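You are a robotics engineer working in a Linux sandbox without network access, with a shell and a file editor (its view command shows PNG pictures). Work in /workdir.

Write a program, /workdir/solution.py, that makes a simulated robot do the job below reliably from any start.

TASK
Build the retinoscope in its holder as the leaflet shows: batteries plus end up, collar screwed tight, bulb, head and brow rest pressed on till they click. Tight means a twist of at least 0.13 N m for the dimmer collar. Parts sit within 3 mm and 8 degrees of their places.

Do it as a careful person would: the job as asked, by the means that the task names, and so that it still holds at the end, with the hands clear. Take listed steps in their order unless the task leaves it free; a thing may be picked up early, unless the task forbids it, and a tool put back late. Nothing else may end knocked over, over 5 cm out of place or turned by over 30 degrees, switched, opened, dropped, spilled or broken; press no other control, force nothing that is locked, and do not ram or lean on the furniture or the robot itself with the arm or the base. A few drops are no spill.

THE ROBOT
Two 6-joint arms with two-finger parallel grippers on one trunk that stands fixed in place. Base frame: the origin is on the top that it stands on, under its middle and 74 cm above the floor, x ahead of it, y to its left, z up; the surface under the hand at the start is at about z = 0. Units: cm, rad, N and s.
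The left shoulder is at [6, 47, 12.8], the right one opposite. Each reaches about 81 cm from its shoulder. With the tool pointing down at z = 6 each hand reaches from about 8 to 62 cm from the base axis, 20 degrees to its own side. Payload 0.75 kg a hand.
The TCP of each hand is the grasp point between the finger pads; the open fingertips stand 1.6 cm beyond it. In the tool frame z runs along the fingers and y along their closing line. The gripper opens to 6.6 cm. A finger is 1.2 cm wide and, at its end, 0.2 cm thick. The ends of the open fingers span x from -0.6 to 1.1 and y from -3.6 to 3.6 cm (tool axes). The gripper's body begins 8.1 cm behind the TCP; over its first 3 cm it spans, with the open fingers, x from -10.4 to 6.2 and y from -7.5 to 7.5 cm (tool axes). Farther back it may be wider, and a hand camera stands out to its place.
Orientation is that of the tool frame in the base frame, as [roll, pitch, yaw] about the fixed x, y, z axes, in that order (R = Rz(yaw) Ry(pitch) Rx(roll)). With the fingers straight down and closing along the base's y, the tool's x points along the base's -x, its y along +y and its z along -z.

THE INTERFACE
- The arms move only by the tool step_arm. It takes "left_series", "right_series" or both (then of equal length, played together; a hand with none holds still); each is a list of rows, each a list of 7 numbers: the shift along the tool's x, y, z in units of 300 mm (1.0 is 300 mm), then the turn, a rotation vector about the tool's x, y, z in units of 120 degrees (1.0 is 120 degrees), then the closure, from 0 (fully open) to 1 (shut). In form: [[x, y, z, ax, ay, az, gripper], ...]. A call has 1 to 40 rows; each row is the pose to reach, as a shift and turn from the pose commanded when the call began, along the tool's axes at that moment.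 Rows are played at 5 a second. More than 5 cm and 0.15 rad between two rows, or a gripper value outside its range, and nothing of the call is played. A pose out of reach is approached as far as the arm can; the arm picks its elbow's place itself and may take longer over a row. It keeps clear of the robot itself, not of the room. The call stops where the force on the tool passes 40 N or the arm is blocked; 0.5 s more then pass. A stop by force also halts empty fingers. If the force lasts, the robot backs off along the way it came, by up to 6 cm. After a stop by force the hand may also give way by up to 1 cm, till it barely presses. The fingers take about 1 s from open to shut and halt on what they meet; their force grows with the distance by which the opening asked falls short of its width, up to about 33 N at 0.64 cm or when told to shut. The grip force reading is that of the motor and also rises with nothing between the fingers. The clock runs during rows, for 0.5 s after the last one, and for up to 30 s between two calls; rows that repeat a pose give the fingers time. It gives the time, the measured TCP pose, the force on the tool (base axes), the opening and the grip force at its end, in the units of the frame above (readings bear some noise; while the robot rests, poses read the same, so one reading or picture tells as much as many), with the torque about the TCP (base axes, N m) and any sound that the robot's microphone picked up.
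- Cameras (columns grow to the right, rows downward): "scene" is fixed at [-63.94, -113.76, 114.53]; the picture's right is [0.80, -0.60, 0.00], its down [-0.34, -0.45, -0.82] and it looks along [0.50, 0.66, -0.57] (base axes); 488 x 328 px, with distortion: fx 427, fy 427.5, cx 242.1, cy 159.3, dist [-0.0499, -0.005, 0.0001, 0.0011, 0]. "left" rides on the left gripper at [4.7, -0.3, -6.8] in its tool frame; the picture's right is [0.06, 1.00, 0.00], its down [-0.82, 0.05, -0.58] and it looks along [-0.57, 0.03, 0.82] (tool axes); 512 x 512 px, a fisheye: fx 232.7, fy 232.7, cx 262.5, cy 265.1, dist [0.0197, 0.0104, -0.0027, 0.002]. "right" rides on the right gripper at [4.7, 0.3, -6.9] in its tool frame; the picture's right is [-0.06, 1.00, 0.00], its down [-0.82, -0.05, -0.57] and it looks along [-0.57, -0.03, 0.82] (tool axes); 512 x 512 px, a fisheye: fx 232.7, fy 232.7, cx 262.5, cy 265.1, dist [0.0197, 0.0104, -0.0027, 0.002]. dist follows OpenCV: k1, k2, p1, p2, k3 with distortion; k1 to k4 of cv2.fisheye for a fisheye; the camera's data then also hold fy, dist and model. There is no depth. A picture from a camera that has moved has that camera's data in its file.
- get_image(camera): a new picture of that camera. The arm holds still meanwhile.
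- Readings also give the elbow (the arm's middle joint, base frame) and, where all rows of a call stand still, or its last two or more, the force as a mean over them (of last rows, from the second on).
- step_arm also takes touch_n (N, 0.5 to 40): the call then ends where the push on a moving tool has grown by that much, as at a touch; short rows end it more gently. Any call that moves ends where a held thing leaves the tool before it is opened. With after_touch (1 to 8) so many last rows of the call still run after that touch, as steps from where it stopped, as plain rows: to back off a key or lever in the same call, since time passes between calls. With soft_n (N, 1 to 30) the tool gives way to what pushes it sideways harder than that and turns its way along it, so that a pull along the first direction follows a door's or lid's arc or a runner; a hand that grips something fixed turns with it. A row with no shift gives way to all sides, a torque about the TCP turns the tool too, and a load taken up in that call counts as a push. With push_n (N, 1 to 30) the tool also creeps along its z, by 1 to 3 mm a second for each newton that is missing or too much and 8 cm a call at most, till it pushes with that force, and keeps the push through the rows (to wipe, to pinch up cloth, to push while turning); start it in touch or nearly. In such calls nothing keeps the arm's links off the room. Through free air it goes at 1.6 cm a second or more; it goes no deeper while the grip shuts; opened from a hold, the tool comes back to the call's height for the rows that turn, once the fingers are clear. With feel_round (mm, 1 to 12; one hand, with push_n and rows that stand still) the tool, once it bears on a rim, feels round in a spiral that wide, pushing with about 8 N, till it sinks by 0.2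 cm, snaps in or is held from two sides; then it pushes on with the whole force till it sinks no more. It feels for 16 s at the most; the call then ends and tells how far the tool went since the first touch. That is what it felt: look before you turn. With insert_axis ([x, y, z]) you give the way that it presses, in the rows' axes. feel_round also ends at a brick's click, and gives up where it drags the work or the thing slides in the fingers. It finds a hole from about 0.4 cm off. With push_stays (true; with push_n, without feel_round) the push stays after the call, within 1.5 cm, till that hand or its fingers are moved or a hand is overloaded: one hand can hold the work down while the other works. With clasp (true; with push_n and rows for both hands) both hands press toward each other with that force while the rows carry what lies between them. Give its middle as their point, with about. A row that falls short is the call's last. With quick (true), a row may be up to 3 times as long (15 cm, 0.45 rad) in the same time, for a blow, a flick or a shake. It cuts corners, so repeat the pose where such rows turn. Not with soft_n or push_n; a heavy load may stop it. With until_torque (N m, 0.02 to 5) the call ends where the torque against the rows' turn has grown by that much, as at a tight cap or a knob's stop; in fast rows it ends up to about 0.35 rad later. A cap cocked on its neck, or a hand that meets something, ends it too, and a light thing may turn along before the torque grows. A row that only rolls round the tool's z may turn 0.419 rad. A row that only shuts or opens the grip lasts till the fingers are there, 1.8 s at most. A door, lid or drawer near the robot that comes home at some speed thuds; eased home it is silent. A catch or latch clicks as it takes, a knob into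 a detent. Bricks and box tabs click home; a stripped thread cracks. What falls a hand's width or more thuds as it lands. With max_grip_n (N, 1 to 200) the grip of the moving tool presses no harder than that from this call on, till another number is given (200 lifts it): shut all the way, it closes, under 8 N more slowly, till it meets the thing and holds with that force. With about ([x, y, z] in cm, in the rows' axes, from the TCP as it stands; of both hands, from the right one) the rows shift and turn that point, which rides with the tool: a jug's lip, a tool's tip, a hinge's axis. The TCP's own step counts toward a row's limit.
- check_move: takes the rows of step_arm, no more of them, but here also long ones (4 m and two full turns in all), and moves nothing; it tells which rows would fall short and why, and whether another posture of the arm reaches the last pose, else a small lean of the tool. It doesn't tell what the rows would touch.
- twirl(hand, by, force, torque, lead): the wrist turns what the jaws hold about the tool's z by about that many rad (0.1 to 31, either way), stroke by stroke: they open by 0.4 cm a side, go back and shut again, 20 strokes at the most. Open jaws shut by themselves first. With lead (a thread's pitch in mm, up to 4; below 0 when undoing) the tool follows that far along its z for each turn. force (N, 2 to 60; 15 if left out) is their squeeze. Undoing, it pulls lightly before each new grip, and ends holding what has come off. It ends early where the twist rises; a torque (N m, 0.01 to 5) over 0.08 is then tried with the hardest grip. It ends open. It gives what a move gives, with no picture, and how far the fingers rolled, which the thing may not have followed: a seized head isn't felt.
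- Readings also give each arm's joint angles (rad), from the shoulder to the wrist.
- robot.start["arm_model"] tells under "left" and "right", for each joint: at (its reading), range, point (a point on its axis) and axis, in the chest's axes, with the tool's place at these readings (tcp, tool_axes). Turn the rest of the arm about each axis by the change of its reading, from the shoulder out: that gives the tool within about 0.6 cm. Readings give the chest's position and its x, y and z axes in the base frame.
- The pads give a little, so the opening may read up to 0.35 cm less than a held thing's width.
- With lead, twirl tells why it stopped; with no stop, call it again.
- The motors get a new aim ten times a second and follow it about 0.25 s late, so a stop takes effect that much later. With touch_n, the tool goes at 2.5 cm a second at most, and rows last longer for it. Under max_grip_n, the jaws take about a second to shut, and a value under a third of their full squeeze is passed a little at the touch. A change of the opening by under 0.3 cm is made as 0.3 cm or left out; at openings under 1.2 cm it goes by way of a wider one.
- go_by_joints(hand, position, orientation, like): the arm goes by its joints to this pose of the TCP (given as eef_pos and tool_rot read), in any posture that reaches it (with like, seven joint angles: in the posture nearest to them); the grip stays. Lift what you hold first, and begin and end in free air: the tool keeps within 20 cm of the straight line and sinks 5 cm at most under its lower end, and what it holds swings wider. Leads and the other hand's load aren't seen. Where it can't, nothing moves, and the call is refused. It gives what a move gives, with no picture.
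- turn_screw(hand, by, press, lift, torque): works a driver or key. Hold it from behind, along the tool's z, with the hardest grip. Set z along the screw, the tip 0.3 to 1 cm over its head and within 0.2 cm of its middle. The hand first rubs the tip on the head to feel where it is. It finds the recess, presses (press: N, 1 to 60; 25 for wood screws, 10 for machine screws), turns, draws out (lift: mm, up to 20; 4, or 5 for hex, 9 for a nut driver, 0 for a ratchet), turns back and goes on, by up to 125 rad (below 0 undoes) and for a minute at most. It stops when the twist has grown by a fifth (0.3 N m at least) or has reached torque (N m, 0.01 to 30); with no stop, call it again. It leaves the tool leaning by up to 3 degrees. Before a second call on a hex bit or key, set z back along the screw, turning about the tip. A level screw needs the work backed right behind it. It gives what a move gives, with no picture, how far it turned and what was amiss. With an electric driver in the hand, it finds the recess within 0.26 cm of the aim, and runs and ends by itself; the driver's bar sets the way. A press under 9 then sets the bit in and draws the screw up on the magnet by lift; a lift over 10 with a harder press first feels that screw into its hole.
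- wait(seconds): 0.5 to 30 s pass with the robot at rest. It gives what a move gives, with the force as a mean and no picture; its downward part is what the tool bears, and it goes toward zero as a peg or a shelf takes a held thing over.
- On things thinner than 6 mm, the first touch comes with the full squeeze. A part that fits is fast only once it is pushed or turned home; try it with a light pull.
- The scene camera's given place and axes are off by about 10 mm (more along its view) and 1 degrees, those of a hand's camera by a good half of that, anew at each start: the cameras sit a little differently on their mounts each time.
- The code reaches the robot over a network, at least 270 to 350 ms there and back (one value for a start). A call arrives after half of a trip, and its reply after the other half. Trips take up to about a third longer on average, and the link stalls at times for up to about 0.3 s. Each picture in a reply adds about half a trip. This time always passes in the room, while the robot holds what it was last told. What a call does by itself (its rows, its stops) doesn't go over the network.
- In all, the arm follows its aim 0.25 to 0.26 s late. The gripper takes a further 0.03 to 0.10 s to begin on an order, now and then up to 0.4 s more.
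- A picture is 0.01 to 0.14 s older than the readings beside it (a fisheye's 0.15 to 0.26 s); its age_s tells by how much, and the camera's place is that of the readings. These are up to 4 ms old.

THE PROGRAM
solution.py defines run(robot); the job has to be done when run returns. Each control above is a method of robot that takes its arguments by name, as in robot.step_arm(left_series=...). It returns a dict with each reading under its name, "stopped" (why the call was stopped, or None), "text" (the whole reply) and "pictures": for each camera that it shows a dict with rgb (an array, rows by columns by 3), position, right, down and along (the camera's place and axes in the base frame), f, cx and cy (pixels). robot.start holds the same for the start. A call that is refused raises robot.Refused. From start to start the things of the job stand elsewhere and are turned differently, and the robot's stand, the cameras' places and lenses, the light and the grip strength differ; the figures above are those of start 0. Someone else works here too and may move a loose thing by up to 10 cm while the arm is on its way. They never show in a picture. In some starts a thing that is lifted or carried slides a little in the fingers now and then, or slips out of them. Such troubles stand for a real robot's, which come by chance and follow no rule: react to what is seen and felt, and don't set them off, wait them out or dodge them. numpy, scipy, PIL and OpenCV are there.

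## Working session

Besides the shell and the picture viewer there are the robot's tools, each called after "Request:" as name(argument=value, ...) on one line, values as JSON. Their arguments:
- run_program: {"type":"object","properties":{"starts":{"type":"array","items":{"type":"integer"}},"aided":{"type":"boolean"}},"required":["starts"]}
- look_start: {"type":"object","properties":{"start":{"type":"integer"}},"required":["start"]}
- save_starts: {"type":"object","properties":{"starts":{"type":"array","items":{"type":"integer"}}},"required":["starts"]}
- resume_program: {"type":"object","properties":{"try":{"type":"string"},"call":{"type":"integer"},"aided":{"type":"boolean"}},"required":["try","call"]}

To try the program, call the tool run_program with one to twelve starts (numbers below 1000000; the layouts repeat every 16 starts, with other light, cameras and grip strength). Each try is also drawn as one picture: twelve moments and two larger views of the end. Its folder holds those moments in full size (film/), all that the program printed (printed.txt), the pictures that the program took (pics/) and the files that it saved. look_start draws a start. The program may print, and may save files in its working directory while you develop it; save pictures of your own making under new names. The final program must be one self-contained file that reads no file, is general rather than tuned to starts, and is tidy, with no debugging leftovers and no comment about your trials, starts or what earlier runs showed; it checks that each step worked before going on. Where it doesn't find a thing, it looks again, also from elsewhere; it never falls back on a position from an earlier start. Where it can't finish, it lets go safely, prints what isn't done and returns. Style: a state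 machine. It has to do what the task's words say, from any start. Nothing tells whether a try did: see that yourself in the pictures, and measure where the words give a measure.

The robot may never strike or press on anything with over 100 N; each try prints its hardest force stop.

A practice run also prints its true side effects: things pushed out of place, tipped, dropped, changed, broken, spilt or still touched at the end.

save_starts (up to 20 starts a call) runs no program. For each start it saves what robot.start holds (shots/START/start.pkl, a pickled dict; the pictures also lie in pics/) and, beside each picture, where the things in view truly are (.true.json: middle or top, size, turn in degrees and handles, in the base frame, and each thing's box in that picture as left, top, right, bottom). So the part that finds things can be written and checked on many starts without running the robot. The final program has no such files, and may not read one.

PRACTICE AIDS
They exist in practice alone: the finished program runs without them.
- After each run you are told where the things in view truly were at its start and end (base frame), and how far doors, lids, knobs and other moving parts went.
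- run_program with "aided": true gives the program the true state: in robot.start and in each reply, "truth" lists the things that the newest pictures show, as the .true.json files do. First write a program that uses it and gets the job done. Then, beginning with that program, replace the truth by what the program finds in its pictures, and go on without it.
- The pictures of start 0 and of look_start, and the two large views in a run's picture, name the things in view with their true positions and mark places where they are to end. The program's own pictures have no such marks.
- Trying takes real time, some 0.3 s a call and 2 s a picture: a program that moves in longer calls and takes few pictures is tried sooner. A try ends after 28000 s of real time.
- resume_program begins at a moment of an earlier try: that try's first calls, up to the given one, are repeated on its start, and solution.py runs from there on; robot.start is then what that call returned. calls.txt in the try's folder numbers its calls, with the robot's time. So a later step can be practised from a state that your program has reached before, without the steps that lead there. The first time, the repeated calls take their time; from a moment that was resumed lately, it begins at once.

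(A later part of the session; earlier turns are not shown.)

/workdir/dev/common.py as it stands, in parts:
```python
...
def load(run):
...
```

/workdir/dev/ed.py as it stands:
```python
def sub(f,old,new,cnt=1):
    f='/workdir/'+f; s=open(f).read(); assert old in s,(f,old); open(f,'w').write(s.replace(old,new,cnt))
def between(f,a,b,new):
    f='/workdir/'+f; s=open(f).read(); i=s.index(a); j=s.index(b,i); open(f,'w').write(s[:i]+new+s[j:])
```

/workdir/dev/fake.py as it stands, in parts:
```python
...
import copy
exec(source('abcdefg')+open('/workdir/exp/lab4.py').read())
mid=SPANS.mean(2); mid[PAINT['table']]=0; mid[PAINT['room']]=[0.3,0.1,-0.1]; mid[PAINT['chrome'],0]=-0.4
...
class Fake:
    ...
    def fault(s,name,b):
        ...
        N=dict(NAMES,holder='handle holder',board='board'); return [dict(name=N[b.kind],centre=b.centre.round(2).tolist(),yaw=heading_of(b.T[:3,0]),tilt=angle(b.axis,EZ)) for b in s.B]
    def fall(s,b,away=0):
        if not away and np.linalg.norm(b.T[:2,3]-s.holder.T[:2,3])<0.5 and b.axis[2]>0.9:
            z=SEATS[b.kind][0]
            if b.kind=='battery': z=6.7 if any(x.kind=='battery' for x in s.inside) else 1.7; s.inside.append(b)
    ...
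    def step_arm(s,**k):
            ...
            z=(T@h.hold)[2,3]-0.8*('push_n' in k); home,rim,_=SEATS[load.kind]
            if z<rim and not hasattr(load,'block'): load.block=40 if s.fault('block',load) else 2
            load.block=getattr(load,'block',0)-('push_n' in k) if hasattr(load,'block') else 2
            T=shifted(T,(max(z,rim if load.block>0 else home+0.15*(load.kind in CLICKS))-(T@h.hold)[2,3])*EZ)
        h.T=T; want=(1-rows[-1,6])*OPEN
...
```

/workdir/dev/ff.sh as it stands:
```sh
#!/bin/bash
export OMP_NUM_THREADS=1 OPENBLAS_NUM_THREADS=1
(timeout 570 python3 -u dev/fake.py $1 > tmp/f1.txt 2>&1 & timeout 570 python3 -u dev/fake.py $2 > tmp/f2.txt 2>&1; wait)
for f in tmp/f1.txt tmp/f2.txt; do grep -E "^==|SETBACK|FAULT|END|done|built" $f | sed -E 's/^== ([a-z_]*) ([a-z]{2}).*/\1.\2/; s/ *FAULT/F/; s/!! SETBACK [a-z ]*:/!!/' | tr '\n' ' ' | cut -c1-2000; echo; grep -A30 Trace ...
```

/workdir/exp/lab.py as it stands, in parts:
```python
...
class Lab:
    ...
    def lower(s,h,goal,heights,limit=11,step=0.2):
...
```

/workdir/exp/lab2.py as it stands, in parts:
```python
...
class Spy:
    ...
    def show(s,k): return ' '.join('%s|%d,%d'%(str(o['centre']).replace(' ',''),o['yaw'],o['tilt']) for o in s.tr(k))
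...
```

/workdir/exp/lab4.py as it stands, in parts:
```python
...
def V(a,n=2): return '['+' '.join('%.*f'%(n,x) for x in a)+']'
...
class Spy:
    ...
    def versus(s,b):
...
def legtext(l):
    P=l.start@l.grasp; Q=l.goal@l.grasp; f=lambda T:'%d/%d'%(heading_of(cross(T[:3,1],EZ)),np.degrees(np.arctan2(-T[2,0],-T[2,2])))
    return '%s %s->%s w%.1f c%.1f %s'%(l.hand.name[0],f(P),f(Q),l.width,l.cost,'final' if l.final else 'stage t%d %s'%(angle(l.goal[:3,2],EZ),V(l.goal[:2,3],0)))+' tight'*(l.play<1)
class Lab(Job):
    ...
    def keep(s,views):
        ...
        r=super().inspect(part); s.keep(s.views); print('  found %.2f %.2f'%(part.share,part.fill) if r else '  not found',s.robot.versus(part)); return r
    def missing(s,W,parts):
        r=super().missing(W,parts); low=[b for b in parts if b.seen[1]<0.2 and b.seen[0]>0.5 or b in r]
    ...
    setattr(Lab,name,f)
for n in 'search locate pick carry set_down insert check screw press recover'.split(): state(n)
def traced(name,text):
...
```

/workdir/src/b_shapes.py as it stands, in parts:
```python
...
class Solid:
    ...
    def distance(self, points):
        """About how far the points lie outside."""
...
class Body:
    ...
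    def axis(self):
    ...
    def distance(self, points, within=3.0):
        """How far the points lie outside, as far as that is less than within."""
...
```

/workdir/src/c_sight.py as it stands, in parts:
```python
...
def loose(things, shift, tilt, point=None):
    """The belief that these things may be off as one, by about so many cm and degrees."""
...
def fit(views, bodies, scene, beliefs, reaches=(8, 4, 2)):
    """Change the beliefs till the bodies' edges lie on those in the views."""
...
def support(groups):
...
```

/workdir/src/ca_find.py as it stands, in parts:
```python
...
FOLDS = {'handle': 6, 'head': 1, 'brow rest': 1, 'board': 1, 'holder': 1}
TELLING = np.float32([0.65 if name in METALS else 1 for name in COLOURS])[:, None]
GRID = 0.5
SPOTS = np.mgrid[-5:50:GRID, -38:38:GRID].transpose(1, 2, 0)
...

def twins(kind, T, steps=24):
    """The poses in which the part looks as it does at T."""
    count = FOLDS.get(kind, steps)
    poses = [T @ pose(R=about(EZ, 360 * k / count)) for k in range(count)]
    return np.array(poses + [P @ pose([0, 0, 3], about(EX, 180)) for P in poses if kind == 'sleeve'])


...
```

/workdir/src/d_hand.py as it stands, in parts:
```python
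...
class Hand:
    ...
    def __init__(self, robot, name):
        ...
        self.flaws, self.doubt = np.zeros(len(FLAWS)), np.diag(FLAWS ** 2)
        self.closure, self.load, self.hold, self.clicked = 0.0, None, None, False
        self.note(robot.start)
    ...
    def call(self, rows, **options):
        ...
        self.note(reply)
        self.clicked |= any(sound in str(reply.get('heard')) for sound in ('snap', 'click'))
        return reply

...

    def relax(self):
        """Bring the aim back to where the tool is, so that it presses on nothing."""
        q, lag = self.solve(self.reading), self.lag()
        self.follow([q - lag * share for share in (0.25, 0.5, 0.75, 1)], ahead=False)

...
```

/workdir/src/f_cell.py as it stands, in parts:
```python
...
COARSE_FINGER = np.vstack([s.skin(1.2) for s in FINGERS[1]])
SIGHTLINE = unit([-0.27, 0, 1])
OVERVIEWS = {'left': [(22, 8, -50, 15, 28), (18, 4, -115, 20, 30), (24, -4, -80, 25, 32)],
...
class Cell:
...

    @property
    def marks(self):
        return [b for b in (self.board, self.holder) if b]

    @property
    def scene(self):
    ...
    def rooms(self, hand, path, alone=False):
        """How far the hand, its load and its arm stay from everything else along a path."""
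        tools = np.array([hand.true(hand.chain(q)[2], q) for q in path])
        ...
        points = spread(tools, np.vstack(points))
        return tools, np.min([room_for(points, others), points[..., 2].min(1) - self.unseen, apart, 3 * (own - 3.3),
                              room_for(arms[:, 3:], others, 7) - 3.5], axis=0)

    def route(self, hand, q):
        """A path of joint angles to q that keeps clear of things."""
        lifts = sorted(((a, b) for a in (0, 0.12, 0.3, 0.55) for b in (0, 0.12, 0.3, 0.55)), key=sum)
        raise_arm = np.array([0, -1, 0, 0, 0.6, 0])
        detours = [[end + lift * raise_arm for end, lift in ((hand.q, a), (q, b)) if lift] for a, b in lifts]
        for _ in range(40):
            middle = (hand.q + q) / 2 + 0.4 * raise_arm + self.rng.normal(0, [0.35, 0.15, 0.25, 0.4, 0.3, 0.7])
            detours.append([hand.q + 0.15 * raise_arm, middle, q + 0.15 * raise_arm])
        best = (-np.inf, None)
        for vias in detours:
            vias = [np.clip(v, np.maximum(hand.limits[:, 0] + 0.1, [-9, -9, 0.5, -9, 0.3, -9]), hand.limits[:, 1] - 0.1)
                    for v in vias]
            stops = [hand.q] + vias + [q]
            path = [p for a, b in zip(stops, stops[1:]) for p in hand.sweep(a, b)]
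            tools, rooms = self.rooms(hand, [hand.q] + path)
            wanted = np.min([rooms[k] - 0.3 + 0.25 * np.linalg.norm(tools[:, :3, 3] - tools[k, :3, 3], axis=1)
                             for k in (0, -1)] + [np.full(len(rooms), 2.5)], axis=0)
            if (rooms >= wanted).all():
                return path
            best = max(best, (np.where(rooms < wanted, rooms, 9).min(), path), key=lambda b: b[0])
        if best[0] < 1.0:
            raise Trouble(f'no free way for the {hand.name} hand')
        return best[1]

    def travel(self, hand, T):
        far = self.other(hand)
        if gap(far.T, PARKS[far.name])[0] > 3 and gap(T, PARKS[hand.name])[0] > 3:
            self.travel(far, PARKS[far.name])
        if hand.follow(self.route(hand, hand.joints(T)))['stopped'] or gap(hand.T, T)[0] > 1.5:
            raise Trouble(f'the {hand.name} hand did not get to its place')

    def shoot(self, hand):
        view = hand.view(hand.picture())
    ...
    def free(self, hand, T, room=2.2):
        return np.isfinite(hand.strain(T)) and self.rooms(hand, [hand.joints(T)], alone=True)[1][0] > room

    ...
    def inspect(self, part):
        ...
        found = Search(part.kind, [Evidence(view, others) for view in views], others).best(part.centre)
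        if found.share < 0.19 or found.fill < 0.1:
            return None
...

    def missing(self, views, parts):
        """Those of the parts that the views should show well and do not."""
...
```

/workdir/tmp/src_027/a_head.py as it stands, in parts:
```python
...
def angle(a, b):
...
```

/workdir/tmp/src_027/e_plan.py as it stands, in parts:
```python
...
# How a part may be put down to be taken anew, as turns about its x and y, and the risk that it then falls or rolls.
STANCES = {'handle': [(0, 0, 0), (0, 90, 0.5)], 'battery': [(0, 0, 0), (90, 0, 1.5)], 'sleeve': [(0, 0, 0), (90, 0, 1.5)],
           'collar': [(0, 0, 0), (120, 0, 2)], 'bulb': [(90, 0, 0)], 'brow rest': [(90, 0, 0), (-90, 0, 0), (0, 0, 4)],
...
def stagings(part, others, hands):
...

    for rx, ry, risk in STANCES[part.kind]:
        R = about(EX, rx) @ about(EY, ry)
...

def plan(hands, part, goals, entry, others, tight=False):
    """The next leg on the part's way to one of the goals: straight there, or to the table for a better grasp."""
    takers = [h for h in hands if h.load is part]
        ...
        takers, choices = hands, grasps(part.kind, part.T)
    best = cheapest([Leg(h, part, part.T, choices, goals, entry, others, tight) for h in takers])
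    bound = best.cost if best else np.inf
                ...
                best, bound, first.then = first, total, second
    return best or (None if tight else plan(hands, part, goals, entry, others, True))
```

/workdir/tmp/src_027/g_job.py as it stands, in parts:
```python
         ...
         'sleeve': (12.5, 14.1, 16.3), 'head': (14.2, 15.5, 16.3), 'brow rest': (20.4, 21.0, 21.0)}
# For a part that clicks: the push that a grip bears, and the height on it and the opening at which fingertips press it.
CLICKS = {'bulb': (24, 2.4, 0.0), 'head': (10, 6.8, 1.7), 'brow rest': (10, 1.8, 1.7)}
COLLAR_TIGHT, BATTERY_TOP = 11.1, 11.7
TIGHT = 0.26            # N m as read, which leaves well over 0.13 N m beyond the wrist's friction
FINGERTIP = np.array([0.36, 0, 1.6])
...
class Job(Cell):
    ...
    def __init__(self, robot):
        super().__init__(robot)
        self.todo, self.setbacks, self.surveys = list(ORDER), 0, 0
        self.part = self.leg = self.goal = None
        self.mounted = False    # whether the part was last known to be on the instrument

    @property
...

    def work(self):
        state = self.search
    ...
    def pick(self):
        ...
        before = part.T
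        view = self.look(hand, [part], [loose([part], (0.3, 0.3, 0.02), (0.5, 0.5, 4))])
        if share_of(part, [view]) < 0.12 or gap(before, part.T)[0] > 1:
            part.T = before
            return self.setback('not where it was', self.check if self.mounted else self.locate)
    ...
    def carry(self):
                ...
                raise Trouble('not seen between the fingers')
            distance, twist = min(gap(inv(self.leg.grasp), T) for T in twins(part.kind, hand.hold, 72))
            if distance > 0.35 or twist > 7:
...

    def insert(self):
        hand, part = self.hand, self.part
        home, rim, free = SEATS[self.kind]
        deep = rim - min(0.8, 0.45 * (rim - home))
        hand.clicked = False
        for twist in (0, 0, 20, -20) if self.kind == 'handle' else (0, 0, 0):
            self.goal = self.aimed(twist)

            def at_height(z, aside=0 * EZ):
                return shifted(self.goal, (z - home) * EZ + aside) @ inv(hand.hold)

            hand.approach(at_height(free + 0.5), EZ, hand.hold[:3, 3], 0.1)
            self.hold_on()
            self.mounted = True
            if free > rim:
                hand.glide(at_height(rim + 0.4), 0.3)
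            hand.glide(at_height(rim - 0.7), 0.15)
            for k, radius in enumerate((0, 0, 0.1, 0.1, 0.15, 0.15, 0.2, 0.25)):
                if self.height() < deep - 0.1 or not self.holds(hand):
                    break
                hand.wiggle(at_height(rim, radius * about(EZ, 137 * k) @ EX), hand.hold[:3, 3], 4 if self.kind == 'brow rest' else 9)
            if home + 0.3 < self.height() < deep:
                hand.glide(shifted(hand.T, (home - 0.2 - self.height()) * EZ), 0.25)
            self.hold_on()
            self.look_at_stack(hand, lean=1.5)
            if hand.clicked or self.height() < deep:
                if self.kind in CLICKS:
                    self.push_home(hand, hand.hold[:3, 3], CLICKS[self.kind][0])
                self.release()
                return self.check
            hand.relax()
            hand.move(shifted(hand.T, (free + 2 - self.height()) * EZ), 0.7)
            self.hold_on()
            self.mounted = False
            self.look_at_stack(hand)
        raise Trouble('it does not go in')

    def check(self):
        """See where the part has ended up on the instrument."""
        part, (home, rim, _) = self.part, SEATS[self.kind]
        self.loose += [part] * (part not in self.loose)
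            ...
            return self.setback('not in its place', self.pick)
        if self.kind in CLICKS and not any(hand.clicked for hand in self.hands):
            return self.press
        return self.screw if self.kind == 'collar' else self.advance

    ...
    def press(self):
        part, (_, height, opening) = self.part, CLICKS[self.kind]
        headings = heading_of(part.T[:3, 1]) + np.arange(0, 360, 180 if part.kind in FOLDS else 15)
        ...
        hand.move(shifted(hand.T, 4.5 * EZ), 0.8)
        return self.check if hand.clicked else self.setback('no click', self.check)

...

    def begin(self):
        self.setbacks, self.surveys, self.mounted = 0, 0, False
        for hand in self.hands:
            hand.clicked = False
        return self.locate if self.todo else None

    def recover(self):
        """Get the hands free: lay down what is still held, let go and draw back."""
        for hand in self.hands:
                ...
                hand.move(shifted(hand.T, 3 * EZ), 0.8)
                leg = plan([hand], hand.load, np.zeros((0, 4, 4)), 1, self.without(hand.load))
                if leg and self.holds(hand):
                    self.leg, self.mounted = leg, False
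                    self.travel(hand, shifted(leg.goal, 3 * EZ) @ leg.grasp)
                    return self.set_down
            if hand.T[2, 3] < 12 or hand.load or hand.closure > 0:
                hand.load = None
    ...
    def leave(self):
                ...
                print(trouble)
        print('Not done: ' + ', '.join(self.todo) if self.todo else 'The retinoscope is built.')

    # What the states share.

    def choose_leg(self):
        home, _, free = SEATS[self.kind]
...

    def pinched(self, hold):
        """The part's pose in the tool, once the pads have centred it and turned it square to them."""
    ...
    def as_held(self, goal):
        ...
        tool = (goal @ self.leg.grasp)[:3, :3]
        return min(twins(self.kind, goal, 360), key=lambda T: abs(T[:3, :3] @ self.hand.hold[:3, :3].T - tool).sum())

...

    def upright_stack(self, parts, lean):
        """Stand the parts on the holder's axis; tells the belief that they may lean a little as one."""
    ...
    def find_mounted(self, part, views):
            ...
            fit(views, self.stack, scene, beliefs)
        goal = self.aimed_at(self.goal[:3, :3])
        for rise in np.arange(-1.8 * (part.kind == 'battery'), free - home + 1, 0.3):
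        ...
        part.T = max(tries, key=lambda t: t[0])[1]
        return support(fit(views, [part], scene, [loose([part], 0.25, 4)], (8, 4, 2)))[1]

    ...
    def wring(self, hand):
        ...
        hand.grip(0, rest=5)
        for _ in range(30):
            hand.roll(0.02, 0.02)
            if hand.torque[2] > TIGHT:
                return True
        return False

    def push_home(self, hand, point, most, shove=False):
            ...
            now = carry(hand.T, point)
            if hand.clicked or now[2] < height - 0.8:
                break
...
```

View /workdir/tmp/m.png

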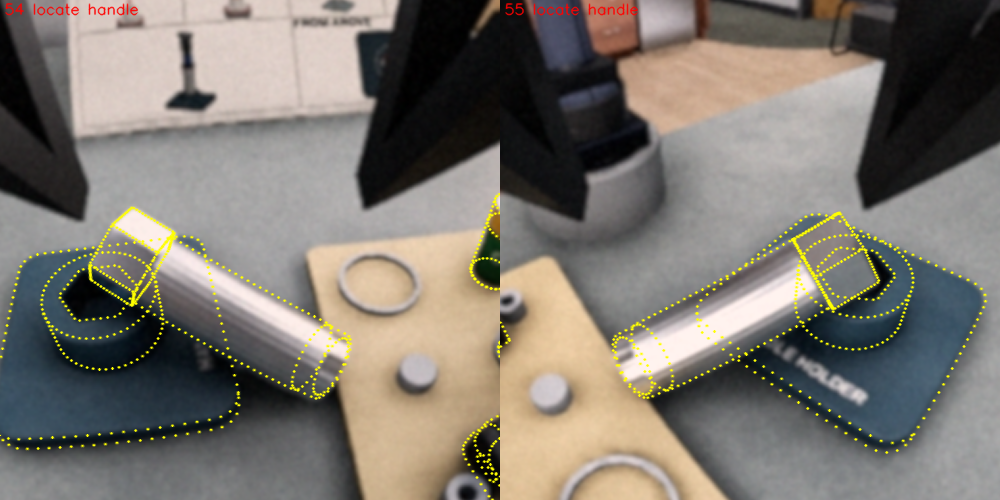

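```bash
cd /workdir && for s in 0 5 2; do echo "--- $s"; grep marks runs/027_start$s/printed.txt | head -1 | cut -c1-80; awk '/^== insert head/,/^== locate brow/' runs/027_start$s/printed.txt | grep -v "#[0-9]* [lr] arm\|sleeve \[\|approach\|height" | cut -c1-120; done
```

```text
--- 0
  marks [14.6 -14.3 1.4] y-89 [18.7 5.7 1.7] y9 gauge [ 0.28  0.35 -0.02]
== insert head t2112 call 778
     glide [-0.08 -0.06 0.02] 0.1 F[1 -1 4]
     glide [-0.14 -0.06 0.29] 0.5 F[1 -3 7]
     wiggle [0.15 0.30 14.64] F3 w2.87
     glide [-0.01 0.01 0.21] 0.4 F[1 -1 4]
     mv 0.10/0.5 sup 28 0.41 head [18.8 5.8 17.6] y15 t1 /y15 t1 err [-0.06 0.01 -0.45]
     bear [18.78 5.76 13.82] F[2 0 6] M[-0.07 -0.16 -0.25] w2.87
     bear [18.74 5.70 13.77] F[2 -1 15] M[0.20 -0.16 -0.27] w2.87
== check head t2143 call 795
  mounted 0.43 z14.02 aside 0.14 head [18.6 5.7 17.5] y11 t1 /y14 t0 err [-0.19 0.00 -0.16]
== press head t2159 call 800
     mv 0.07/0.3 sup 26 0.44 head [18.7 5.6 17.4] y11 t0 /y14 t0 err [-0.03 -0.05 -0.26]
     glide [0.00 0.18 0.48] 0.9 F[4 -13 9]
     bear [18.75 5.84 20.98] F[-2 4 2] M[-0.26 -0.12 0.03] w1.68
     bear [18.76 5.81 20.96] F[-2 7 9] M[-0.14 -0.06 0.00] w1.68
      ~2189  heard: snap
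     bear [18.75 5.71 20.85] F[-1 2 18] M[-0.12 -0.26 0.04] w1.68
== check head t2195 call 820
  mounted 0.43 z13.96 aside 0.14 head [18.6 5.7 17.5] y8 t1 /y14 t0 err [-0.13 0.07 -0.10]
== locate brow rest t2207 call 825
--- 5
  marks [14.9 -14.5 1.4] y-89 [19.6 7.1 1.7] y120 gauge [ 0.56  0.27 -0.02]
== insert head t927 call 400
     glide [0.03 -0.09 0.10] 0.5 F[-0 2 3]
     glide [-0.01 0.02 -0.08] 0.3 F[-1 1 4]
     glide [0.05 0.02 0.39] 0.5 F[-1 3 6]
     mv 0.06/2.0 sup 40 0.54 head [19.8 7.2 17.7] y120 t3 /y121 t1 err [0.00 0.12 0.01]
     bear [19.77 7.25 14.30] F[0 -2 10] M[0.16 -0.16 0.30] w2.90
== check head t963 call 420
  mounted 0.37 z14.08 aside 0.08 head [19.6 7.1 17.6] y123 t0 /y124 t0 err [0.08 0.14 -0.07]
== press head t983 call 425
     mv 0.07/0.2 sup 24 0.38 head [19.6 7.1 17.4] y123 t0 /y124 t0 err [0.05 0.16 -0.24]
     glide [-0.04 0.02 0.45] 0.8 F[3 -9 6]
     bear [19.51 7.18 20.96] F[-0 0 5] M[-0.28 -0.19 0.03] w1.73
     bear [19.51 7.15 20.95] F[-2 4 10] M[0.09 -0.11 0.01] w1.73
     bear [19.54 7.10 20.94] F[-3 7 14] M[-0.11 -0.13 0.04] w1.73
     bear [19.59 7.09 20.93] F[-3 6 21] M[-0.24 -0.23 0.04] w1.73
      ~1012  heard: snap
     bear [19.56 7.09 20.82] F[0 -4 35] M[0.51 -0.02 0.04] w1.73
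== check head t1018 call 442
  mounted 0.44 z13.95 aside 0.13 head [19.7 7.1 17.4] y124 t0 /y124 t0 err [0.04 0.11 -0.17]
== locate brow rest t1029 call 447
--- 2
  marks [13.4 -15.7 1.4] y-91 [20.3 8.7 1.7] y76 gauge [-0.51  0.34 -0.02]
== insert head t966 call 416
     glide [0.05 0.07 -0.02] 0.3 F[-1 -2 4]
     glide [-0.05 0.00 0.01] 0.3 F[-1 -2 4]
     glide [0.04 -0.12 0.41] 0.7 F[-2 -2 8]
     mv 0.03/0.7 sup 34 0.47 head [20.5 8.7 17.6] y75 t2 /y77 t0 err [0.01 0.12 -0.05]
     bear [20.52 8.58 14.24] F[-0 -1 13] M[-0.13 -0.11 -0.25] w2.89
== check head t994 call 431
  mounted 0.44 z14.17 aside 0.15 head [20.4 8.7 17.7] y74 t1 /y77 t0 err [0.12 0.01 -0.03]
== press head t1006 call 436
     mv 0.05/0.2 sup 27 0.41 head [20.3 8.8 17.5] y74 t0 /y77 t0 err [0.01 0.02 -0.15]
     glide [0.22 -0.00 0.40] 1.0 F[5 -11 10]
     bear [20.43 8.78 21.01] F[3 -6 11] M[0.18 0.04 0.01] w1.74
     bear [20.35 8.85 20.98] F[1 -2 14] M[0.16 -0.10 0.02] w1.74
      ~1036  heard: snap
     bear [20.36 8.90 20.87] F[2 -2 20] M[0.17 -0.02 0.01] w1.74
== check head t1042 call 456
  mounted 0.40 z14.00 aside 0.07 head [20.3 8.7 17.5] y78 t1 /y77 t0 err [0.05 0.00 -0.05]
== locate brow rest t1055 call 461
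```

```bash
cd /workdir && export OMP_NUM_THREADS=1 OPENBLAS_NUM_THREADS=1 && python3 - <<'E'
import sys; sys.path.insert(0,'dev')
from ed import *
f='src/ca_find.py'
sub(f,'''def twins(kind, T, steps=24):
    """The poses in which the part looks as it does at T."""
    count = FOLDS.get(kind, steps)
''','''def twins(kind, T, steps=24, keyed=True):
    """The poses in which the part looks as it does at T; unless keyed, the handle counts as round."""
    count = FOLDS.get(kind, steps) if keyed or kind != 'handle' else steps
''')
f='src/e_plan.py'
sub(f,"'handle': [(0, 0, 0), (0, 90, 0.5)]","'handle': [(0, 0, 0), (0, 90, 4)]")
between(f,"    for rx, ry, risk in STANCES[part.kind]:","def plan(",'''    stances = [(about(EX, rx) @ about(EY, ry), risk) for rx, ry, risk in STANCES[part.kind]]
    for R, risk in stances + [(part.T[:3, :3], 15)]:
        extent = np.linalg.norm(((part.corners - part.middle) @ R.T)[:, :2], axis=1).max()
        spots = [spot for spot in STAGES if min(b.distance(np.array([[*spot, 0.5]]), 9)[0] for b in others) > extent + 2]
        yaws = [0] if R[2, 2] > 0.999 and FOLDS.get(part.kind) != 1 else range(0, 360, 30)
        for (x, y), yaw in itertools.product(spots[:2] + sorted(spots[2:], key=effort)[:1], yaws):
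            yield twins(part.kind, resting(part.kind, about(EZ, yaw) @ R, x, y), keyed=False), risk


''')
sub(f,'''def plan(hands, part, goals, entry, others, tight=False):
    """The next leg on the part's way to one of the goals: straight there, or to the table for a better grasp."""''','''def plan(hands, part, goals, entry, others, direct=True, tight=False):
    """The next leg on the part's way to one of the goals: direct, or to the table for a better grasp."""''')
sub(f,"best = cheapest([Leg(h, part, part.T, choices, goals, entry, others, tight) for h in takers])","best = cheapest([Leg(h, part, part.T, choices, goals, entry, others, tight) for h in takers if direct])")
sub(f,"plan(hands, part, goals, entry, others, True))","plan(hands, part, goals, entry, others, direct, True))")
f='src/d_hand.py'
sub(f,"self.closure, self.load, self.hold, self.clicked = 0.0, None, None, False","self.closure, self.load, self.hold, self.clicks = 0.0, None, None, 0")
sub(f,"""        self.clicked |= any(sound in str(reply.get('heard')) for sound in ('snap', 'click'))
""","""        heard = str(reply.get('heard'))
        self.clicks += heard.count('snap') + heard.count('click') - heard.count('pop')
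""")
sub(f,'''    def relax(self):
        """Bring the aim back to where the tool is, so that it presses on nothing."""
        q, lag = self.solve(self.reading), self.lag()
        self.follow([q - lag * share for share in (0.25, 0.5, 0.75, 1)], ahead=False)''','''    def relax(self, share=1.0):
        """Bring the aim that share of the way back to where the tool is, so that it presses less or not at all."""
        q, lag = self.solve(self.reading), self.lag()
        self.follow([q - lag * share * k / 4 for k in range(1, 5)], ahead=False)''')
f='src/f_cell.py'
sub(f,"if found.share < 0.19 or found.fill < 0.1:","if found.share < 0.19 or found.fill < (0.1 if found.share < 0.3 else 0.02):")
sub(f,'''    def missing(self, views, parts):''','''    def refit(self, part, view):
        """Correct a resting part's pose by one more view; tells the share of its edges that show."""
        tries, before = [], part.T
        for reaches in ((3, 2), (8, 4, 2)):
            part.T = before
            groups = fit([view], [part], self.scene, [loose([part], (0.25, 0.25, 0.02), (0.5, 0.5, 4))], reaches)
            tries.append((support(groups)[1], part.T))
        share, part.T = max(tries, key=lambda t: t[0])
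        return share

    def missing(self, views, parts):''')
f='src/g_job.py'
sub(f,"""# For a part that clicks: the push that a grip bears, and the height on it and the opening at which fingertips press it.
CLICKS = {'bulb': (24, 2.4, 0.0), 'head': (10, 6.8, 1.7), 'brow rest': (10, 1.8, 1.7)}
""","""# For a part that clicks: the height on it and the opening at which fingertips press it.
CLICKS = {'bulb': (2.4, 0.0), 'head': (6.8, 1.7), 'brow rest': (1.8, 1.7)}
TWISTS = (0, 17, -17, 30)   # degrees by which the handle's foot is turned for one try after the other
""")
sub(f,"""        self.todo, self.setbacks, self.surveys = list(ORDER), 0, 0
        self.part = self.leg = self.goal = None
        self.mounted = False    # whether the part was last known to be on the instrument
""","""        self.todo, self.unsure = list(ORDER), []
        self.part = self.leg = self.goal = None
        self.begin()
""")
sub(f,"""    def work(self):""","""    @property
    def clicked(self):
        return sum(hand.clicks for hand in self.hands) > 0

    def work(self):""")
sub(f,"""        view = self.look(hand, [part], [loose([part], (0.3, 0.3, 0.02), (0.5, 0.5, 4))])
        if share_of(part, [view]) < 0.12 or gap(before, part.T)[0] > 1:
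""","""        view = self.look(hand)
        if self.refit(part, view) < 0.12 or gap(before, part.T)[0] > 1:
""")
sub(f,"twins(part.kind, hand.hold, 72))","twins(part.kind, hand.hold, 72, self.leg.final))")
between(f,"    def insert(self):","    def check(self):",'''    def insert(self):
        hand, part = self.hand, self.part
        home, rim, free = SEATS[self.kind]
        deep = rim - min(0.8, 0.45 * (rim - home))
        self.goal = self.aimed(TWISTS[self.tries % len(TWISTS)] if self.kind == 'handle' else 0)

        def at_height(z, aside=0 * EZ):
            return shifted(self.goal, (z - home) * EZ + aside) @ inv(hand.hold)

        hand.approach(at_height(free + 0.5), EZ, hand.hold[:3, 3], 0.1)
        self.hold_on()
        self.mounted = True
        if free > rim:
            hand.glide(at_height(rim + 0.4), 0.3)
        hand.glide(at_height(rim - 0.7), 0.15)
        for k, radius in enumerate((0, 0, 0.1, 0.1, 0.15, 0.2) + (0.15, 0.25) * (self.kind != 'handle')):
            if self.height() < deep - 0.1 or not self.holds(hand):
                break
            aside = radius * about(EZ, 137 * (k + self.tries)) @ EX
            hand.wiggle(at_height(rim, aside), hand.hold[:3, 3], 4 if self.kind == 'brow rest' else 9)
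        self.lower(home, deep)
        if self.kind == 'handle':
            entered = self.height() < home + 0.8 and angle(part.axis, EZ) < 9
        else:
            entered = self.clicked or self.height() < deep
        if not entered:
            return self.withdraw
        self.goal = shifted(part.T, (home - self.height()) * EZ)
        if self.kind == 'bulb':
            self.push_home(hand, hand.hold[:3, 3], 24)
        self.release()
        return self.check

    def withdraw(self):
        hand = self.hand
        hand.relax()
        hand.move(shifted(hand.T, (SEATS[self.kind][2] + 2 - self.height()) * EZ), 0.7)
        self.hold_on()
        self.mounted, self.tries = False, self.tries + 1
        return self.carry if self.tries % len(TWISTS) else self.setback('it does not go in', self.recover)

''')
sub(f,"""        if self.kind in CLICKS and not any(hand.clicked for hand in self.hands):
            return self.press
""","""        if self.kind in CLICKS and not self.clicked:
            if self.presses < 4:
                return self.press
            self.unsure.append(self.kind)
""")
sub(f,"part, (_, height, opening) = self.part, CLICKS[self.kind]","part, (height, opening) = self.part, CLICKS[self.kind]")
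sub(f,"""        hand.clicked = False
        self.push_home(hand, tip, 36, shove=self.setbacks > 0)
""","""        self.push_home(hand, tip, 36, shove=self.presses > 0)
        self.presses += 1
        hand.relax()
""")
sub(f,"return self.check if hand.clicked else","return self.check if self.clicked else")
between(f,"    def begin(self):","    def recover(self):",'''    def begin(self):
        self.setbacks = self.surveys = self.tries = self.presses = 0
        self.mounted = False    # whether the part was last known to be on the instrument
        for hand in self.hands:
            hand.clicks = 0
        return self.locate if self.todo else None

''')
sub(f,"""                leg = plan([hand], hand.load, np.zeros((0, 4, 4)), 1, self.without(hand.load))
                if leg and self.holds(hand):
                    self.leg, self.mounted = leg, False
                    self.travel(hand, shifted(leg.goal, 3 * EZ) @ leg.grasp)
                    return self.set_down
""","""                leg = self.find_leg(direct=False)
                if leg and self.holds(hand):
                    self.leg, self.mounted = leg, False
                    self.travel(hand, shifted(leg.goal, 3 * EZ) @ leg.grasp)
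                    return self.set_down
""")
sub(f,"""        print('Not done: ' + ', '.join(self.todo) if self.todo else 'The retinoscope is built.')
""","""        undone = self.todo + [f'the click of the {kind}' for kind in self.unsure]
        print('Not done: ' + ', '.join(undone) if undone else 'The retinoscope is built.')
""")
between(f,"    def choose_leg(self):","    def pinched(self",'''    def find_leg(self, direct):
        home, _, free = SEATS[self.kind]
        facing = self.stack[-1] if self.kind == 'brow rest' else self.holder
        goal = pose([*self.holder.T[:2, 3], home], about(EZ, heading_of(facing.T[:3, 0])))
        return plan(self.hands, self.part, twins(self.kind, goal), free - home, self.without(self.part), direct)

    def choose_leg(self):
        """The next leg; the handle goes to its seat only from standing, when its six sides show well."""
        held = any(hand.load for hand in self.hands)
        leg = self.find_leg(self.kind != 'handle' or (self.leg.final if held else self.part.axis[2] > 0.98))
        if leg is None:
            raise Trouble('no way to take it')
        return leg

''')
sub(f,"twins(self.kind, goal, 360), key","twins(self.kind, goal, 360, self.leg.final), key")
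sub(f,'''    def upright_stack(self''','''    def lower(self, home, deep):
        """Once the held part has entered, lower it to its seat with the head's lens to the front; end with a look at it."""
        hand, part = self.hand, self.part
        for turn_number in range(3):
            sink = self.height() - home + 0.2 if home + 0.3 + 0.3 * turn_number < self.height() < deep else 0
            skew = wrap(heading_of(self.goal[:3, 0]) - heading_of(part.T[:3, 0])) * (self.kind == 'head' and self.height() < deep)
            if sink or abs(skew) > 1.5:
                hand.glide(turned(shifted(hand.T, -sink * EZ), about(EZ, skew), part.T[:3, 3]), 0.25)
            elif turn_number:
                break
            self.hold_on()
            self.look_at_stack(hand, lean=1.5)

    def upright_stack(self''')
sub(f,"[loose([part], 0.25, 4)], (8, 4, 2)))[1]","[loose([part], 0.25, (4, 4, 0.3))], (8, 4, 2)))[1]")
sub(f,"        goal = self.aimed_at(self.goal[:3, :3])","        goal = self.aimed_at(swing(self.goal[:3, 2], EZ * np.sign(self.goal[2, 2])) @ self.goal[:3, :3])")
sub(f,"""        for _ in range(30):
            hand.roll(0.02, 0.02)
            if hand.torque[2] > TIGHT:
                return True
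""","""        twists = [0]
        for _ in range(30):
            hand.roll(0.02, 0.02)
            twists.append(hand.torque[2])
            if np.mean(twists[-2:]) > TIGHT:
                return True
""")
sub(f,"TIGHT = 0.26 ","TIGHT = 0.25 ")
sub(f,"if hand.clicked or now[2]","if self.clicked or now[2]")
sub(f,"""                break
        hand.relax()

    def release""","""                break
        hand.relax(0.5)

    def release""")
sub(f,"""        hand.relax()
        hand.load = None
        hand.grip(hand.width + self.leg.play + 0.2, rest=3)""","""        hand.relax(0.5 if self.clicked else 1)
        hand.load = None
        hand.grip(hand.width + self.leg.play + 0.2, rest=3)""")
f='exp/lab4.py'
sub(f,"set_down insert check","set_down insert withdraw check")
sub(f,"    def missing(s,W,parts):","""    def refit(s,part,v):
        T=part.T; r=super().refit(part,v); s.keep([v]); print('     refit %.2f/%.1f'%gap(T,part.T),'%.2f'%r,s.robot.versus(part)); return r
    def missing(s,W,parts):""")
E
grep -n "clicked" src/*.py exp/lab4.py | cut -c1-140; bash dev/ff.sh "0 block:handle" "6 drop:handle slide:sleeve"
```

```text
src/g_job.py:36:    def clicked(self):
src/g_job.py:153:            entered = self.clicked or self.height() < deep
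src/g_job.py:183:        if self.kind in CLICKS and not self.clicked:
src/g_job.py:244:        return self.check if self.clicked else self.setback('no click', self.check)
src/g_job.py:429:            if self.clicked or now[2] < height - 0.8:
src/g_job.py:444:        hand.relax(0.5 if self.clicked else 1)
search.ha locate.ha pick.ha carry.ha set_down.ha locate.ha pick.ha carry.ha insert.ha check.ha locate.ba pick.ba carry.ba insert.ba check.ba locate.ba pick.ba carry.ba insert.ba check.ba locate.co pick.co carry.co insert.co check.co screw.co locate.bu pick.bu carry.bu insert.bu check.bu locate.sl pick.sl carry.sl insert.sl check.sl !! not seen on the instrument search.sl !! not seen on the table check.sl !! not seen on the instrument search.sl !! not seen on the table check.sl !! not seen on the instrument search.sl !! not seen on the table check.sl !! not seen on the instrument search.sl !! not seen on the table check.sl !! not seen on the instrument search.sl !! not seen on the table check.sl !! not seen on the instrument search.sl !! not seen on the table check.sl !! not seen on the instrument search.sl !! not seen on the table Not done: sleeve, head, brow rest END ['block:handle'] 

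search.ha locate.ha pick.ha carry.ha F drop:handle !! not held as it should be recover.ha search.ha locate.ha pick.ha carry.ha set_down.ha locate.ha pick.ha carry.ha insert.ha check.ha locate.ba pick.ba carry.ba insert.ba check.ba locate.ba pick.ba carry.ba insert.ba check.ba locate.co pick.co carry.co insert.co check.co screw.co locate.bu pick.bu carry.bu insert.bu check.bu locate.sl pick.sl carry.sl F slide:sleeve insert.sl check.sl locate.he pick.he carry.he insert.he check.he press.he check.he locate.br pick.br carry.br set_down.br locate.br pick.br carry.br insert.br check.br press.br check.br The retinoscope is built. END [] 
```

```bash
cd /workdir && grep -n -A14 "== locate sleeve" runs/027_start0/printed.txt | cut -c1-120; grep -A12 "== insert sleeve" tmp/f1.txt | cut -c1-120 | head -14; python3 - <<'E'
import sys; sys.path.insert(0,'dev')
from common import *
P=load('027_start0'); print([(i,p['tag']) for i,p in enumerate(P) if 'sleeve' in p['tag']])
E
```

```text
436:== locate sleeve t1854 call 665
437-  #155 r arm 0.10/0.2 marks [0.60 0.38] w6.54
438-  #156 r arm 0.04/0.1 marks [0.51 0.24] w6.54
439-  found 0.36 0.72 sleeve [2.2 -12.6 1.4] y-83 t90 /y97 t90 err [-0.02 -0.04 0.08]
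440-== pick sleeve t1878 call 671
441-  leg r -173/-44->14/45 w2.8 c1.8 final
442-  #157 r arm 0.15/0.1 marks [0.49 0.40] w4.06
443-     mv 0.07/0.0 sup 19 0.39 sleeve [2.1 -12.6 1.4] y-83 t90 /y97 t90 err [-0.08 -0.07 0.08]
444-     approach [-0.04 0.06 -0.01] 0.3
445-     glide [-0.06 -0.11 0.08] 0.3 F[-2 1 4]
446-== carry sleeve t1905 call 683
447-  #158 r arm 0.15/0.2 marks [0.51 0.42] w2.55
448-     mv 0.12/0.5 sup 25 0.46 sleeve [2.1 -12.6 5.4] y-83 t89 /y96 t90 err [-0.05 -0.06 -0.02]
449-  #159 r arm 0.07/0.1 marks [0.50 0.32] w2.55
450-     mv 0.07/1.1 sup 24 0.46 sleeve [19.0 5.7 19.5] y98 t2 /y-61 t1 err [0.13 0.17 -0.05]
== insert sleeve t596 call 297
     approach [0.00 -0.00 -0.00] 0.0
     glide [0.00 -0.00 -0.00] 0.0 F[0 0 0]
     glide [0.00 -0.00 -0.00] 0.0 F[0 0 0]
     wiggle [0.00 0.00 12.83] F0 w2.68
  #59 r arm 0.01/0.0 marks [0.00 0.68] w2.68
     mv 0.01/0.0 sup 29 0.55 sleeve [18.4 5.3 14.3] y-170 t0 /y19 t179 err [0.00 0.01 -0.03]
     mv 0.25/0.1 sup 1 0.14 bulb [18.4 5.3 14.9] y-155 t0 /y-170 t0 err [0.00 0.03 0.25]
     height 12.59 rise 0.25
== check sleeve t619 call 310
  #60 r arm 0.01/0.1 marks [0.46 0.66] w6.60
  #61 r arm 0.01/0.0 marks [0.42 0.59] w6.60
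  mounted 0.00 z12.50 aside 0.01 sleeve [18.4 5.2 14.3] y-170 t0 /y19 t179 err [0.01 -0.01 11.70]
[(155, 'locate sleeve'), (156, 'locate sleeve'), (157, 'pick sleeve'), (158, 'carry sleeve'), (159, 'carry sleeve'), (160, 'insert sleeve'), (161, 'check sleeve'), (162, 'check sleeve')]
```

```bash
cd /workdir && python3 dev/zoom.py 027_start0 "155,156,157,161,162" sleeve 3.2 300 5
```

```text
(no output)
```

View /workdir/tmp/m.png

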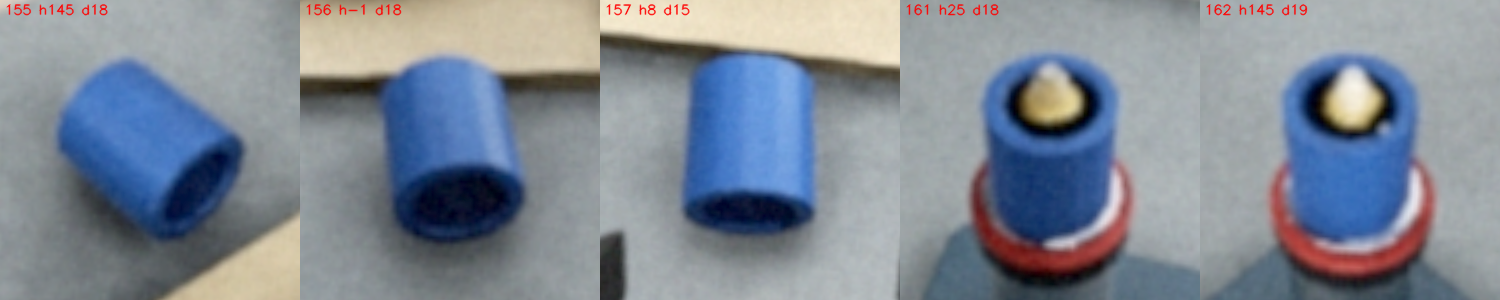

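```bash
cd /workdir && export OMP_NUM_THREADS=1 OPENBLAS_NUM_THREADS=1 && python3 - <<'E'
import sys; sys.path.insert(0,'dev')
from ed import *
f='src/ca_find.py'
sub(f,"P @ pose([0, 0, 3], about(EX, 180)) for P","P @ UPENDED for P")
sub(f,"GRID = 0.5","UPENDED = pose([0, 0, 3], about(EX, 180))      # the sleeve is alike at both ends\nGRID = 0.5")
f='src/g_job.py'
sub(f,"""            raise Trouble('no way to take it')
        return leg
""","""            raise Trouble('no way to take it')
        if self.kind == 'sleeve' and leg.goal[2, 2] < -0.9:
            self.part.T, leg.goal, leg.grasp = self.part.T @ UPENDED, leg.goal @ UPENDED, UPENDED @ leg.grasp
            leg.hand.hold = inv(leg.hand.T) @ self.part.T
        return leg
""")
sub(f,"swing(self.goal[:3, 2], EZ * np.sign(self.goal[2, 2]))","swing(self.goal[:3, 2], EZ)")
sub('dev/fake.py',"    def fall(s,b,away=0):\n","    def fall(s,b,away=0):\n        if b.kind=='sleeve' and b.axis[2]<-0.9: b.T=b.T@UPENDED\n")
sub('dev/fake.py',"""            if z<rim and not hasattr(load,'block'): load.block=40 if s.fault('block',load) else 2
            load.block=getattr(load,'block',0)-('push_n' in k) if hasattr(load,'block') else 2
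""","""            if load.kind=='sleeve' and load.axis[2]<-0.9: h.hold=h.hold@UPENDED; z=(T@h.hold)[2,3]-0.8*('push_n' in k)
            if not hasattr(load,'block'): load.block=32 if s.fault('block',load) else 2
            load.block-='push_n' in k
""")
sub('exp/lab4.py',"P=l.start@l.grasp; Q=l.goal@l.grasp; f=","P=l.part.T@l.grasp; Q=l.goal@l.grasp; f=")
E
bash dev/ff.sh "0 block:handle" "7 block:bulb drop:head"
```

```text
search.ha locate.ha pick.ha carry.ha set_down.ha locate.ha pick.ha carry.ha insert.ha F block:handle withdraw.ha carry.ha insert.ha withdraw.ha carry.ha insert.ha withdraw.ha carry.ha insert.ha withdraw.ha !! it does not go in recover.ha set_down.ha locate.ha pick.ha carry.ha insert.ha withdraw.ha carry.ha insert.ha check.ha locate.ba pick.ba carry.ba insert.ba check.ba locate.ba pick.ba carry.ba insert.ba check.ba locate.co pick.co carry.co insert.co check.co screw.co locate.bu pick.bu carry.bu insert.bu check.bu locate.sl pick.sl carry.sl insert.sl check.sl locate.he pick.he carry.he insert.he check.he press.he check.he locate.br pick.br carry.br insert.br check.br press.br check.br The retinoscope is built. END [] 

search.ha locate.ha pick.ha carry.ha set_down.ha locate.ha pick.ha carry.ha insert.ha check.ha locate.ba pick.ba carry.ba insert.ba check.ba locate.ba pick.ba carry.ba insert.ba check.ba !! not in its place pick.ba !! no way to take it recover.ba check.ba locate.co pick.co carry.co insert.co check.co screw.co locate.bu pick.bu carry.bu insert.bu F block:bulb withdraw.bu carry.bu insert.bu withdraw.bu carry.bu insert.bu withdraw.bu carry.bu insert.bu check.bu locate.sl pick.sl carry.sl insert.sl check.sl locate.he pick.he carry.he F drop:head !! not held as it should be recover.he search.he locate.he pick.he carry.he set_down.he locate.he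 pick.he carry.he insert.he check.he press.he check.he locate.br pick.br carry.br set_down.br locate.br pick.br carry.br !! no free way for the left hand recover.br set_down.br locate.br !! no free way for the left hand recover.br search.br locate.br pick.br carry.br !! no free way for the left hand recover.br set_down.br locate.br !! no free way for the left hand recover.br search.br locate.br pick.br carry.br !! no free way for the left hand recover.br set_down.br locate.br !! no free way for the left hand recover.br search.br locate.br pick.br carry.br !! no free way for the left hand recover.br set_down.br locate.br !! no free way for the left hand recover.br search.br locate.br pick.br carry.br !! no free way for the left hand recover.br set_down.br locate.br !! no free way for the left hand recover.br search.br locate.br pick.br carry.br !! no free way for the left hand recover.br set_down.br locate.br !! no free way for the left hand recover.br search.br locate.br pick.br carry.br !! no free way for the left hand recover.br set_down.br locate.br !! no free way for the left hand Not done: brow rest END [] 
```

```bash
cd /workdir && awk '/^== locate brow/{c++} c>=1' tmp/f2.txt | head -48 | cut -c1-140
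```

```text
== locate brow rest t1119 call 531
  #101 r arm 0.01/0.0 marks [0.55 0.67] w6.60
  #102 r arm 0.00/0.0 marks [0.57 0.68] w6.60
  found 0.56 0.73 brow rest [12.8 -15.7 1.5] y-73 t90 /y-72 t89 err [-0.01 0.02 0.01]
== pick brow rest t1139 call 537
  leg r -163/0->59/0 w4.4 c0.9 stage t89 [28 -4]
  #103 r arm 0.00/0.0 marks [0.57 0.00] w5.70
     refit 0.01/0.2 0.56 brow rest [12.8 -15.7 1.5] y-72 t90 /y-72 t89 err [-0.01 0.02 0.01]
     approach [-0.00 0.00 -0.00] 0.0
     glide [-0.00 0.00 0.00] 0.0 F[0 0 0]
== carry brow rest t1163 call 549
  #104 r arm 0.00/0.0 marks [0.57 0.00] w4.26
     mv 0.01/0.2 sup 31 0.55 brow rest [12.9 -15.2 6.7] y-72 t91 /y-72 t90 err [-0.01 0.02 0.01]
  #105 r arm 0.00/0.0 marks [0.52 0.72] w4.26
     mv 0.00/0.1 sup 33 0.60 brow rest [28.1 -2.9 3.6] y149 t90 /y149 t89 err [-0.01 0.00 0.00]
     mv 0.00/0.0 sup 0 0.00 head [21.6 7.8 17.6] y23 t0 /y23 t0 err [-0.00 0.01 0.01]
     height 3.59 rise -0.00
== set_down brow rest t1170 call 552
     approach [-0.00 0.00 0.00] 0.0
     glide [-0.00 0.00 0.00] 0.0 F[0 0 0]
== locate brow rest t1186 call 562
  #106 r arm 0.01/0.0 marks [0.57 0.64] w6.60
  #107 r arm 0.01/0.0 marks [0.61 0.65] w6.60
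  found 0.62 0.54 brow rest [28.0 -3.0 0.7] y149 t90 /y150 t89 err [-0.00 -0.00 0.01]
== pick brow rest t1199 call 567
  leg l 59/-44->-66/45 w4.4 c2.9 final
  #108 l arm 0.03/0.0 marks [0.59 0.57] w5.70
     refit 0.01/0.3 0.62 brow rest [28.0 -3.0 0.7] y150 t90 /y150 t89 err [-0.01 0.01 0.01]
     approach [-0.00 0.00 -0.00] 0.0
     glide [-0.00 0.00 -0.00] 0.0 F[0 0 0]
== carry brow rest t1226 call 580
  #109 l arm 0.01/0.0 marks [0.57 0.67] w4.26
     mv 0.01/0.2 sup 32 0.62 brow rest [28.3 -3.4 6.4] y149 t91 /y149 t90 err [-0.01 0.01 0.00]
!! SETBACK brow rest: no free way for the left hand
== recover brow rest t1226 call 581
== set_down brow rest t1232 call 584
     approach [-0.00 0.00 -0.00] 0.0
     glide [-0.00 0.00 -0.00] 0.0 F[0 0 0]
== locate brow rest t1249 call 594
!! SETBACK brow rest: no free way for the left hand
== recover brow rest t1249 call 594
== search brow rest t1257 call 598
  #110 l arm 0.00/0.0 marks [0.60 0.59] w6.60
  #111 l arm 0.02/0.0 marks [0.52 0.57] w6.60
  #112 l arm 0.00/0.0 marks [0.49 0.58] w6.60
  #113 r arm 0.01/0.0 marks [0.50 0.56] w6.60
  #114 r arm 0.00/0.0 marks [0.49 0.54] w6.60
  #115 r arm 0.00/0.0 marks [0.48 0.56] w6.60
```

```bash
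cd /workdir && export OMP_NUM_THREADS=1 OPENBLAS_NUM_THREADS=1 && python3 - <<'E'
import sys; sys.path.insert(0,'dev')
from ed import *
f='src/f_cell.py'
sub(f,'"""How far the hand, its load and its arm stay from everything else along a path."""','"""Along a path, how far the hand, its load and its arm stay from each kind of hindrance."""')
sub(f,"""        return tools, np.min([room_for(points, others), points[..., 2].min(1) - self.unseen, apart, 3 * (own - 3.3),
                              room_for(arms[:, 3:], others, 7) - 3.5], axis=0)
""","""        return tools, np.array([room_for(points, others), room_for(arms[:, 3:], others, 7) - 3.5, apart, 3 * (own - 3.3),
                                points[..., 2].min(1) - self.unseen])
""")
between(f,"    def route(self, hand, q):","    def travel(self",'''    def route(self, hand, q):
        """A path of joint angles to q that keeps clear of things: a lift at both ends, bent further where it has to be."""
        low, high = np.maximum(hand.limits[:, 0] + 0.1, [-9, -9, 0.5, -9, 0.3, -9]), hand.limits[:, 1] - 0.1

        def trial(vias):
            stops = [hand.q, *np.clip(np.reshape(vias, (-1, 6)), low, high), q]
            path = [p for a, b in zip(stops, stops[1:]) for p in hand.sweep(a, b)]
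            tools, rooms = self.rooms(hand, [hand.q] + path)
            ends = [rooms[:, [k]] - 0.3 + 0.25 * np.linalg.norm(tools[:, :3, 3] - tools[k, :3, 3], axis=1) for k in (0, -1)]
            lack = np.maximum(np.minimum(np.minimum(*ends), 2.5) - rooms, 0)
            safe = (rooms[:4] > np.minimum(rooms[:4, [0, -1]].min(1, keepdims=True) - 0.3, 1.0)).all()
            return (lack * (1 + lack)).sum() + 3 * (not safe), safe, path

        tries = []
        for lifts in sorted(itertools.product((0, 0.12, 0.3, 0.55), repeat=2), key=sum):
            vias = [end + lift * RAISE_ARM for end, lift in zip((hand.q, q), lifts)]
            lack, safe, path = trial([via for via, lift in zip(vias, lifts) if lift])
            if not lack:
                return path
            tries.append((lack, safe, path, np.array([vias[0], np.mean(vias, axis=0), vias[1]])))
        best = min(tries, key=lambda t: t[0])
        for _ in range(250):
            change = self.rng.normal(0, [0.2, 0.15, 0.2, 0.3, 0.25, 0.5], (3, 6)) * self.rng.choice([0.25, 0.6, 1.5])
            vias = best[3] + change * (self.rng.random((3, 1)) < 0.5) * (self.rng.random(6) < 0.6)
            best = min(best, (*trial(vias), vias), key=lambda t: t[0])
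            if best[0] < 0.3:
                break
        if not best[1]:
            raise Trouble(f'no free way for the {hand.name} hand')
        return best[2]

''')
sub(f,"alone=True)[1][0] > room","alone=True)[1].min() > room")
sub(f,"SIGHTLINE =","RAISE_ARM = np.array([0, -1, 0, 0, 0.6, 0])\nSIGHTLINE =")
f='exp/lab4.py'
sub(f,"    def missing(s,W,parts):","""    def route(s,h,q):
        t=time.time(); p=super().route(h,q); t=time.time()-t
        if t>2.5: print('  route %.0fs n%d'%(t,len(p)),V(s.rooms(h,p)[1].min(1),1))
        return p
    def missing(s,W,parts):""")
E
bash dev/ff.sh "8" "7 drop:head"; grep -h "route" tmp/f1.txt tmp/f2.txt
```

```text
search.ha locate.ha pick.ha carry.ha set_down.ha locate.ha pick.ha carry.ha insert.ha check.ha locate.ba pick.ba carry.ba insert.ba check.ba locate.ba pick.ba carry.ba insert.ba check.ba locate.co pick.co carry.co insert.co check.co screw.co locate.bu pick.bu carry.bu insert.bu check.bu locate.sl pick.sl carry.sl insert.sl check.sl locate.he pick.he carry.he insert.he check.he press.he check.he locate.br pick.br carry.br set_down.br locate.br pick.br carry.br insert.br check.br press.br check.br The retinoscope is built. END [] 

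search.ha locate.ha pick.ha carry.ha set_down.ha locate.ha pick.ha carry.ha insert.ha check.ha locate.ba pick.ba carry.ba insert.ba check.ba locate.ba pick.ba carry.ba insert.ba check.ba !! not in its place pick.ba !! no way to take it recover.ba check.ba locate.co pick.co carry.co insert.co check.co screw.co locate.bu pick.bu carry.bu insert.bu check.bu locate.sl pick.sl carry.sl insert.sl check.sl locate.he pick.he carry.he F drop:head !! not held as it should be recover.he search.he locate.he pick.he carry.he set_down.he locate.he pick.he carry.he insert.he check.he press.he check.he locate.br pick.br carry.br set_down.br locate.br pick.br carry.br insert.br check.br press.br check.br The retinoscope is built. END [] 
```

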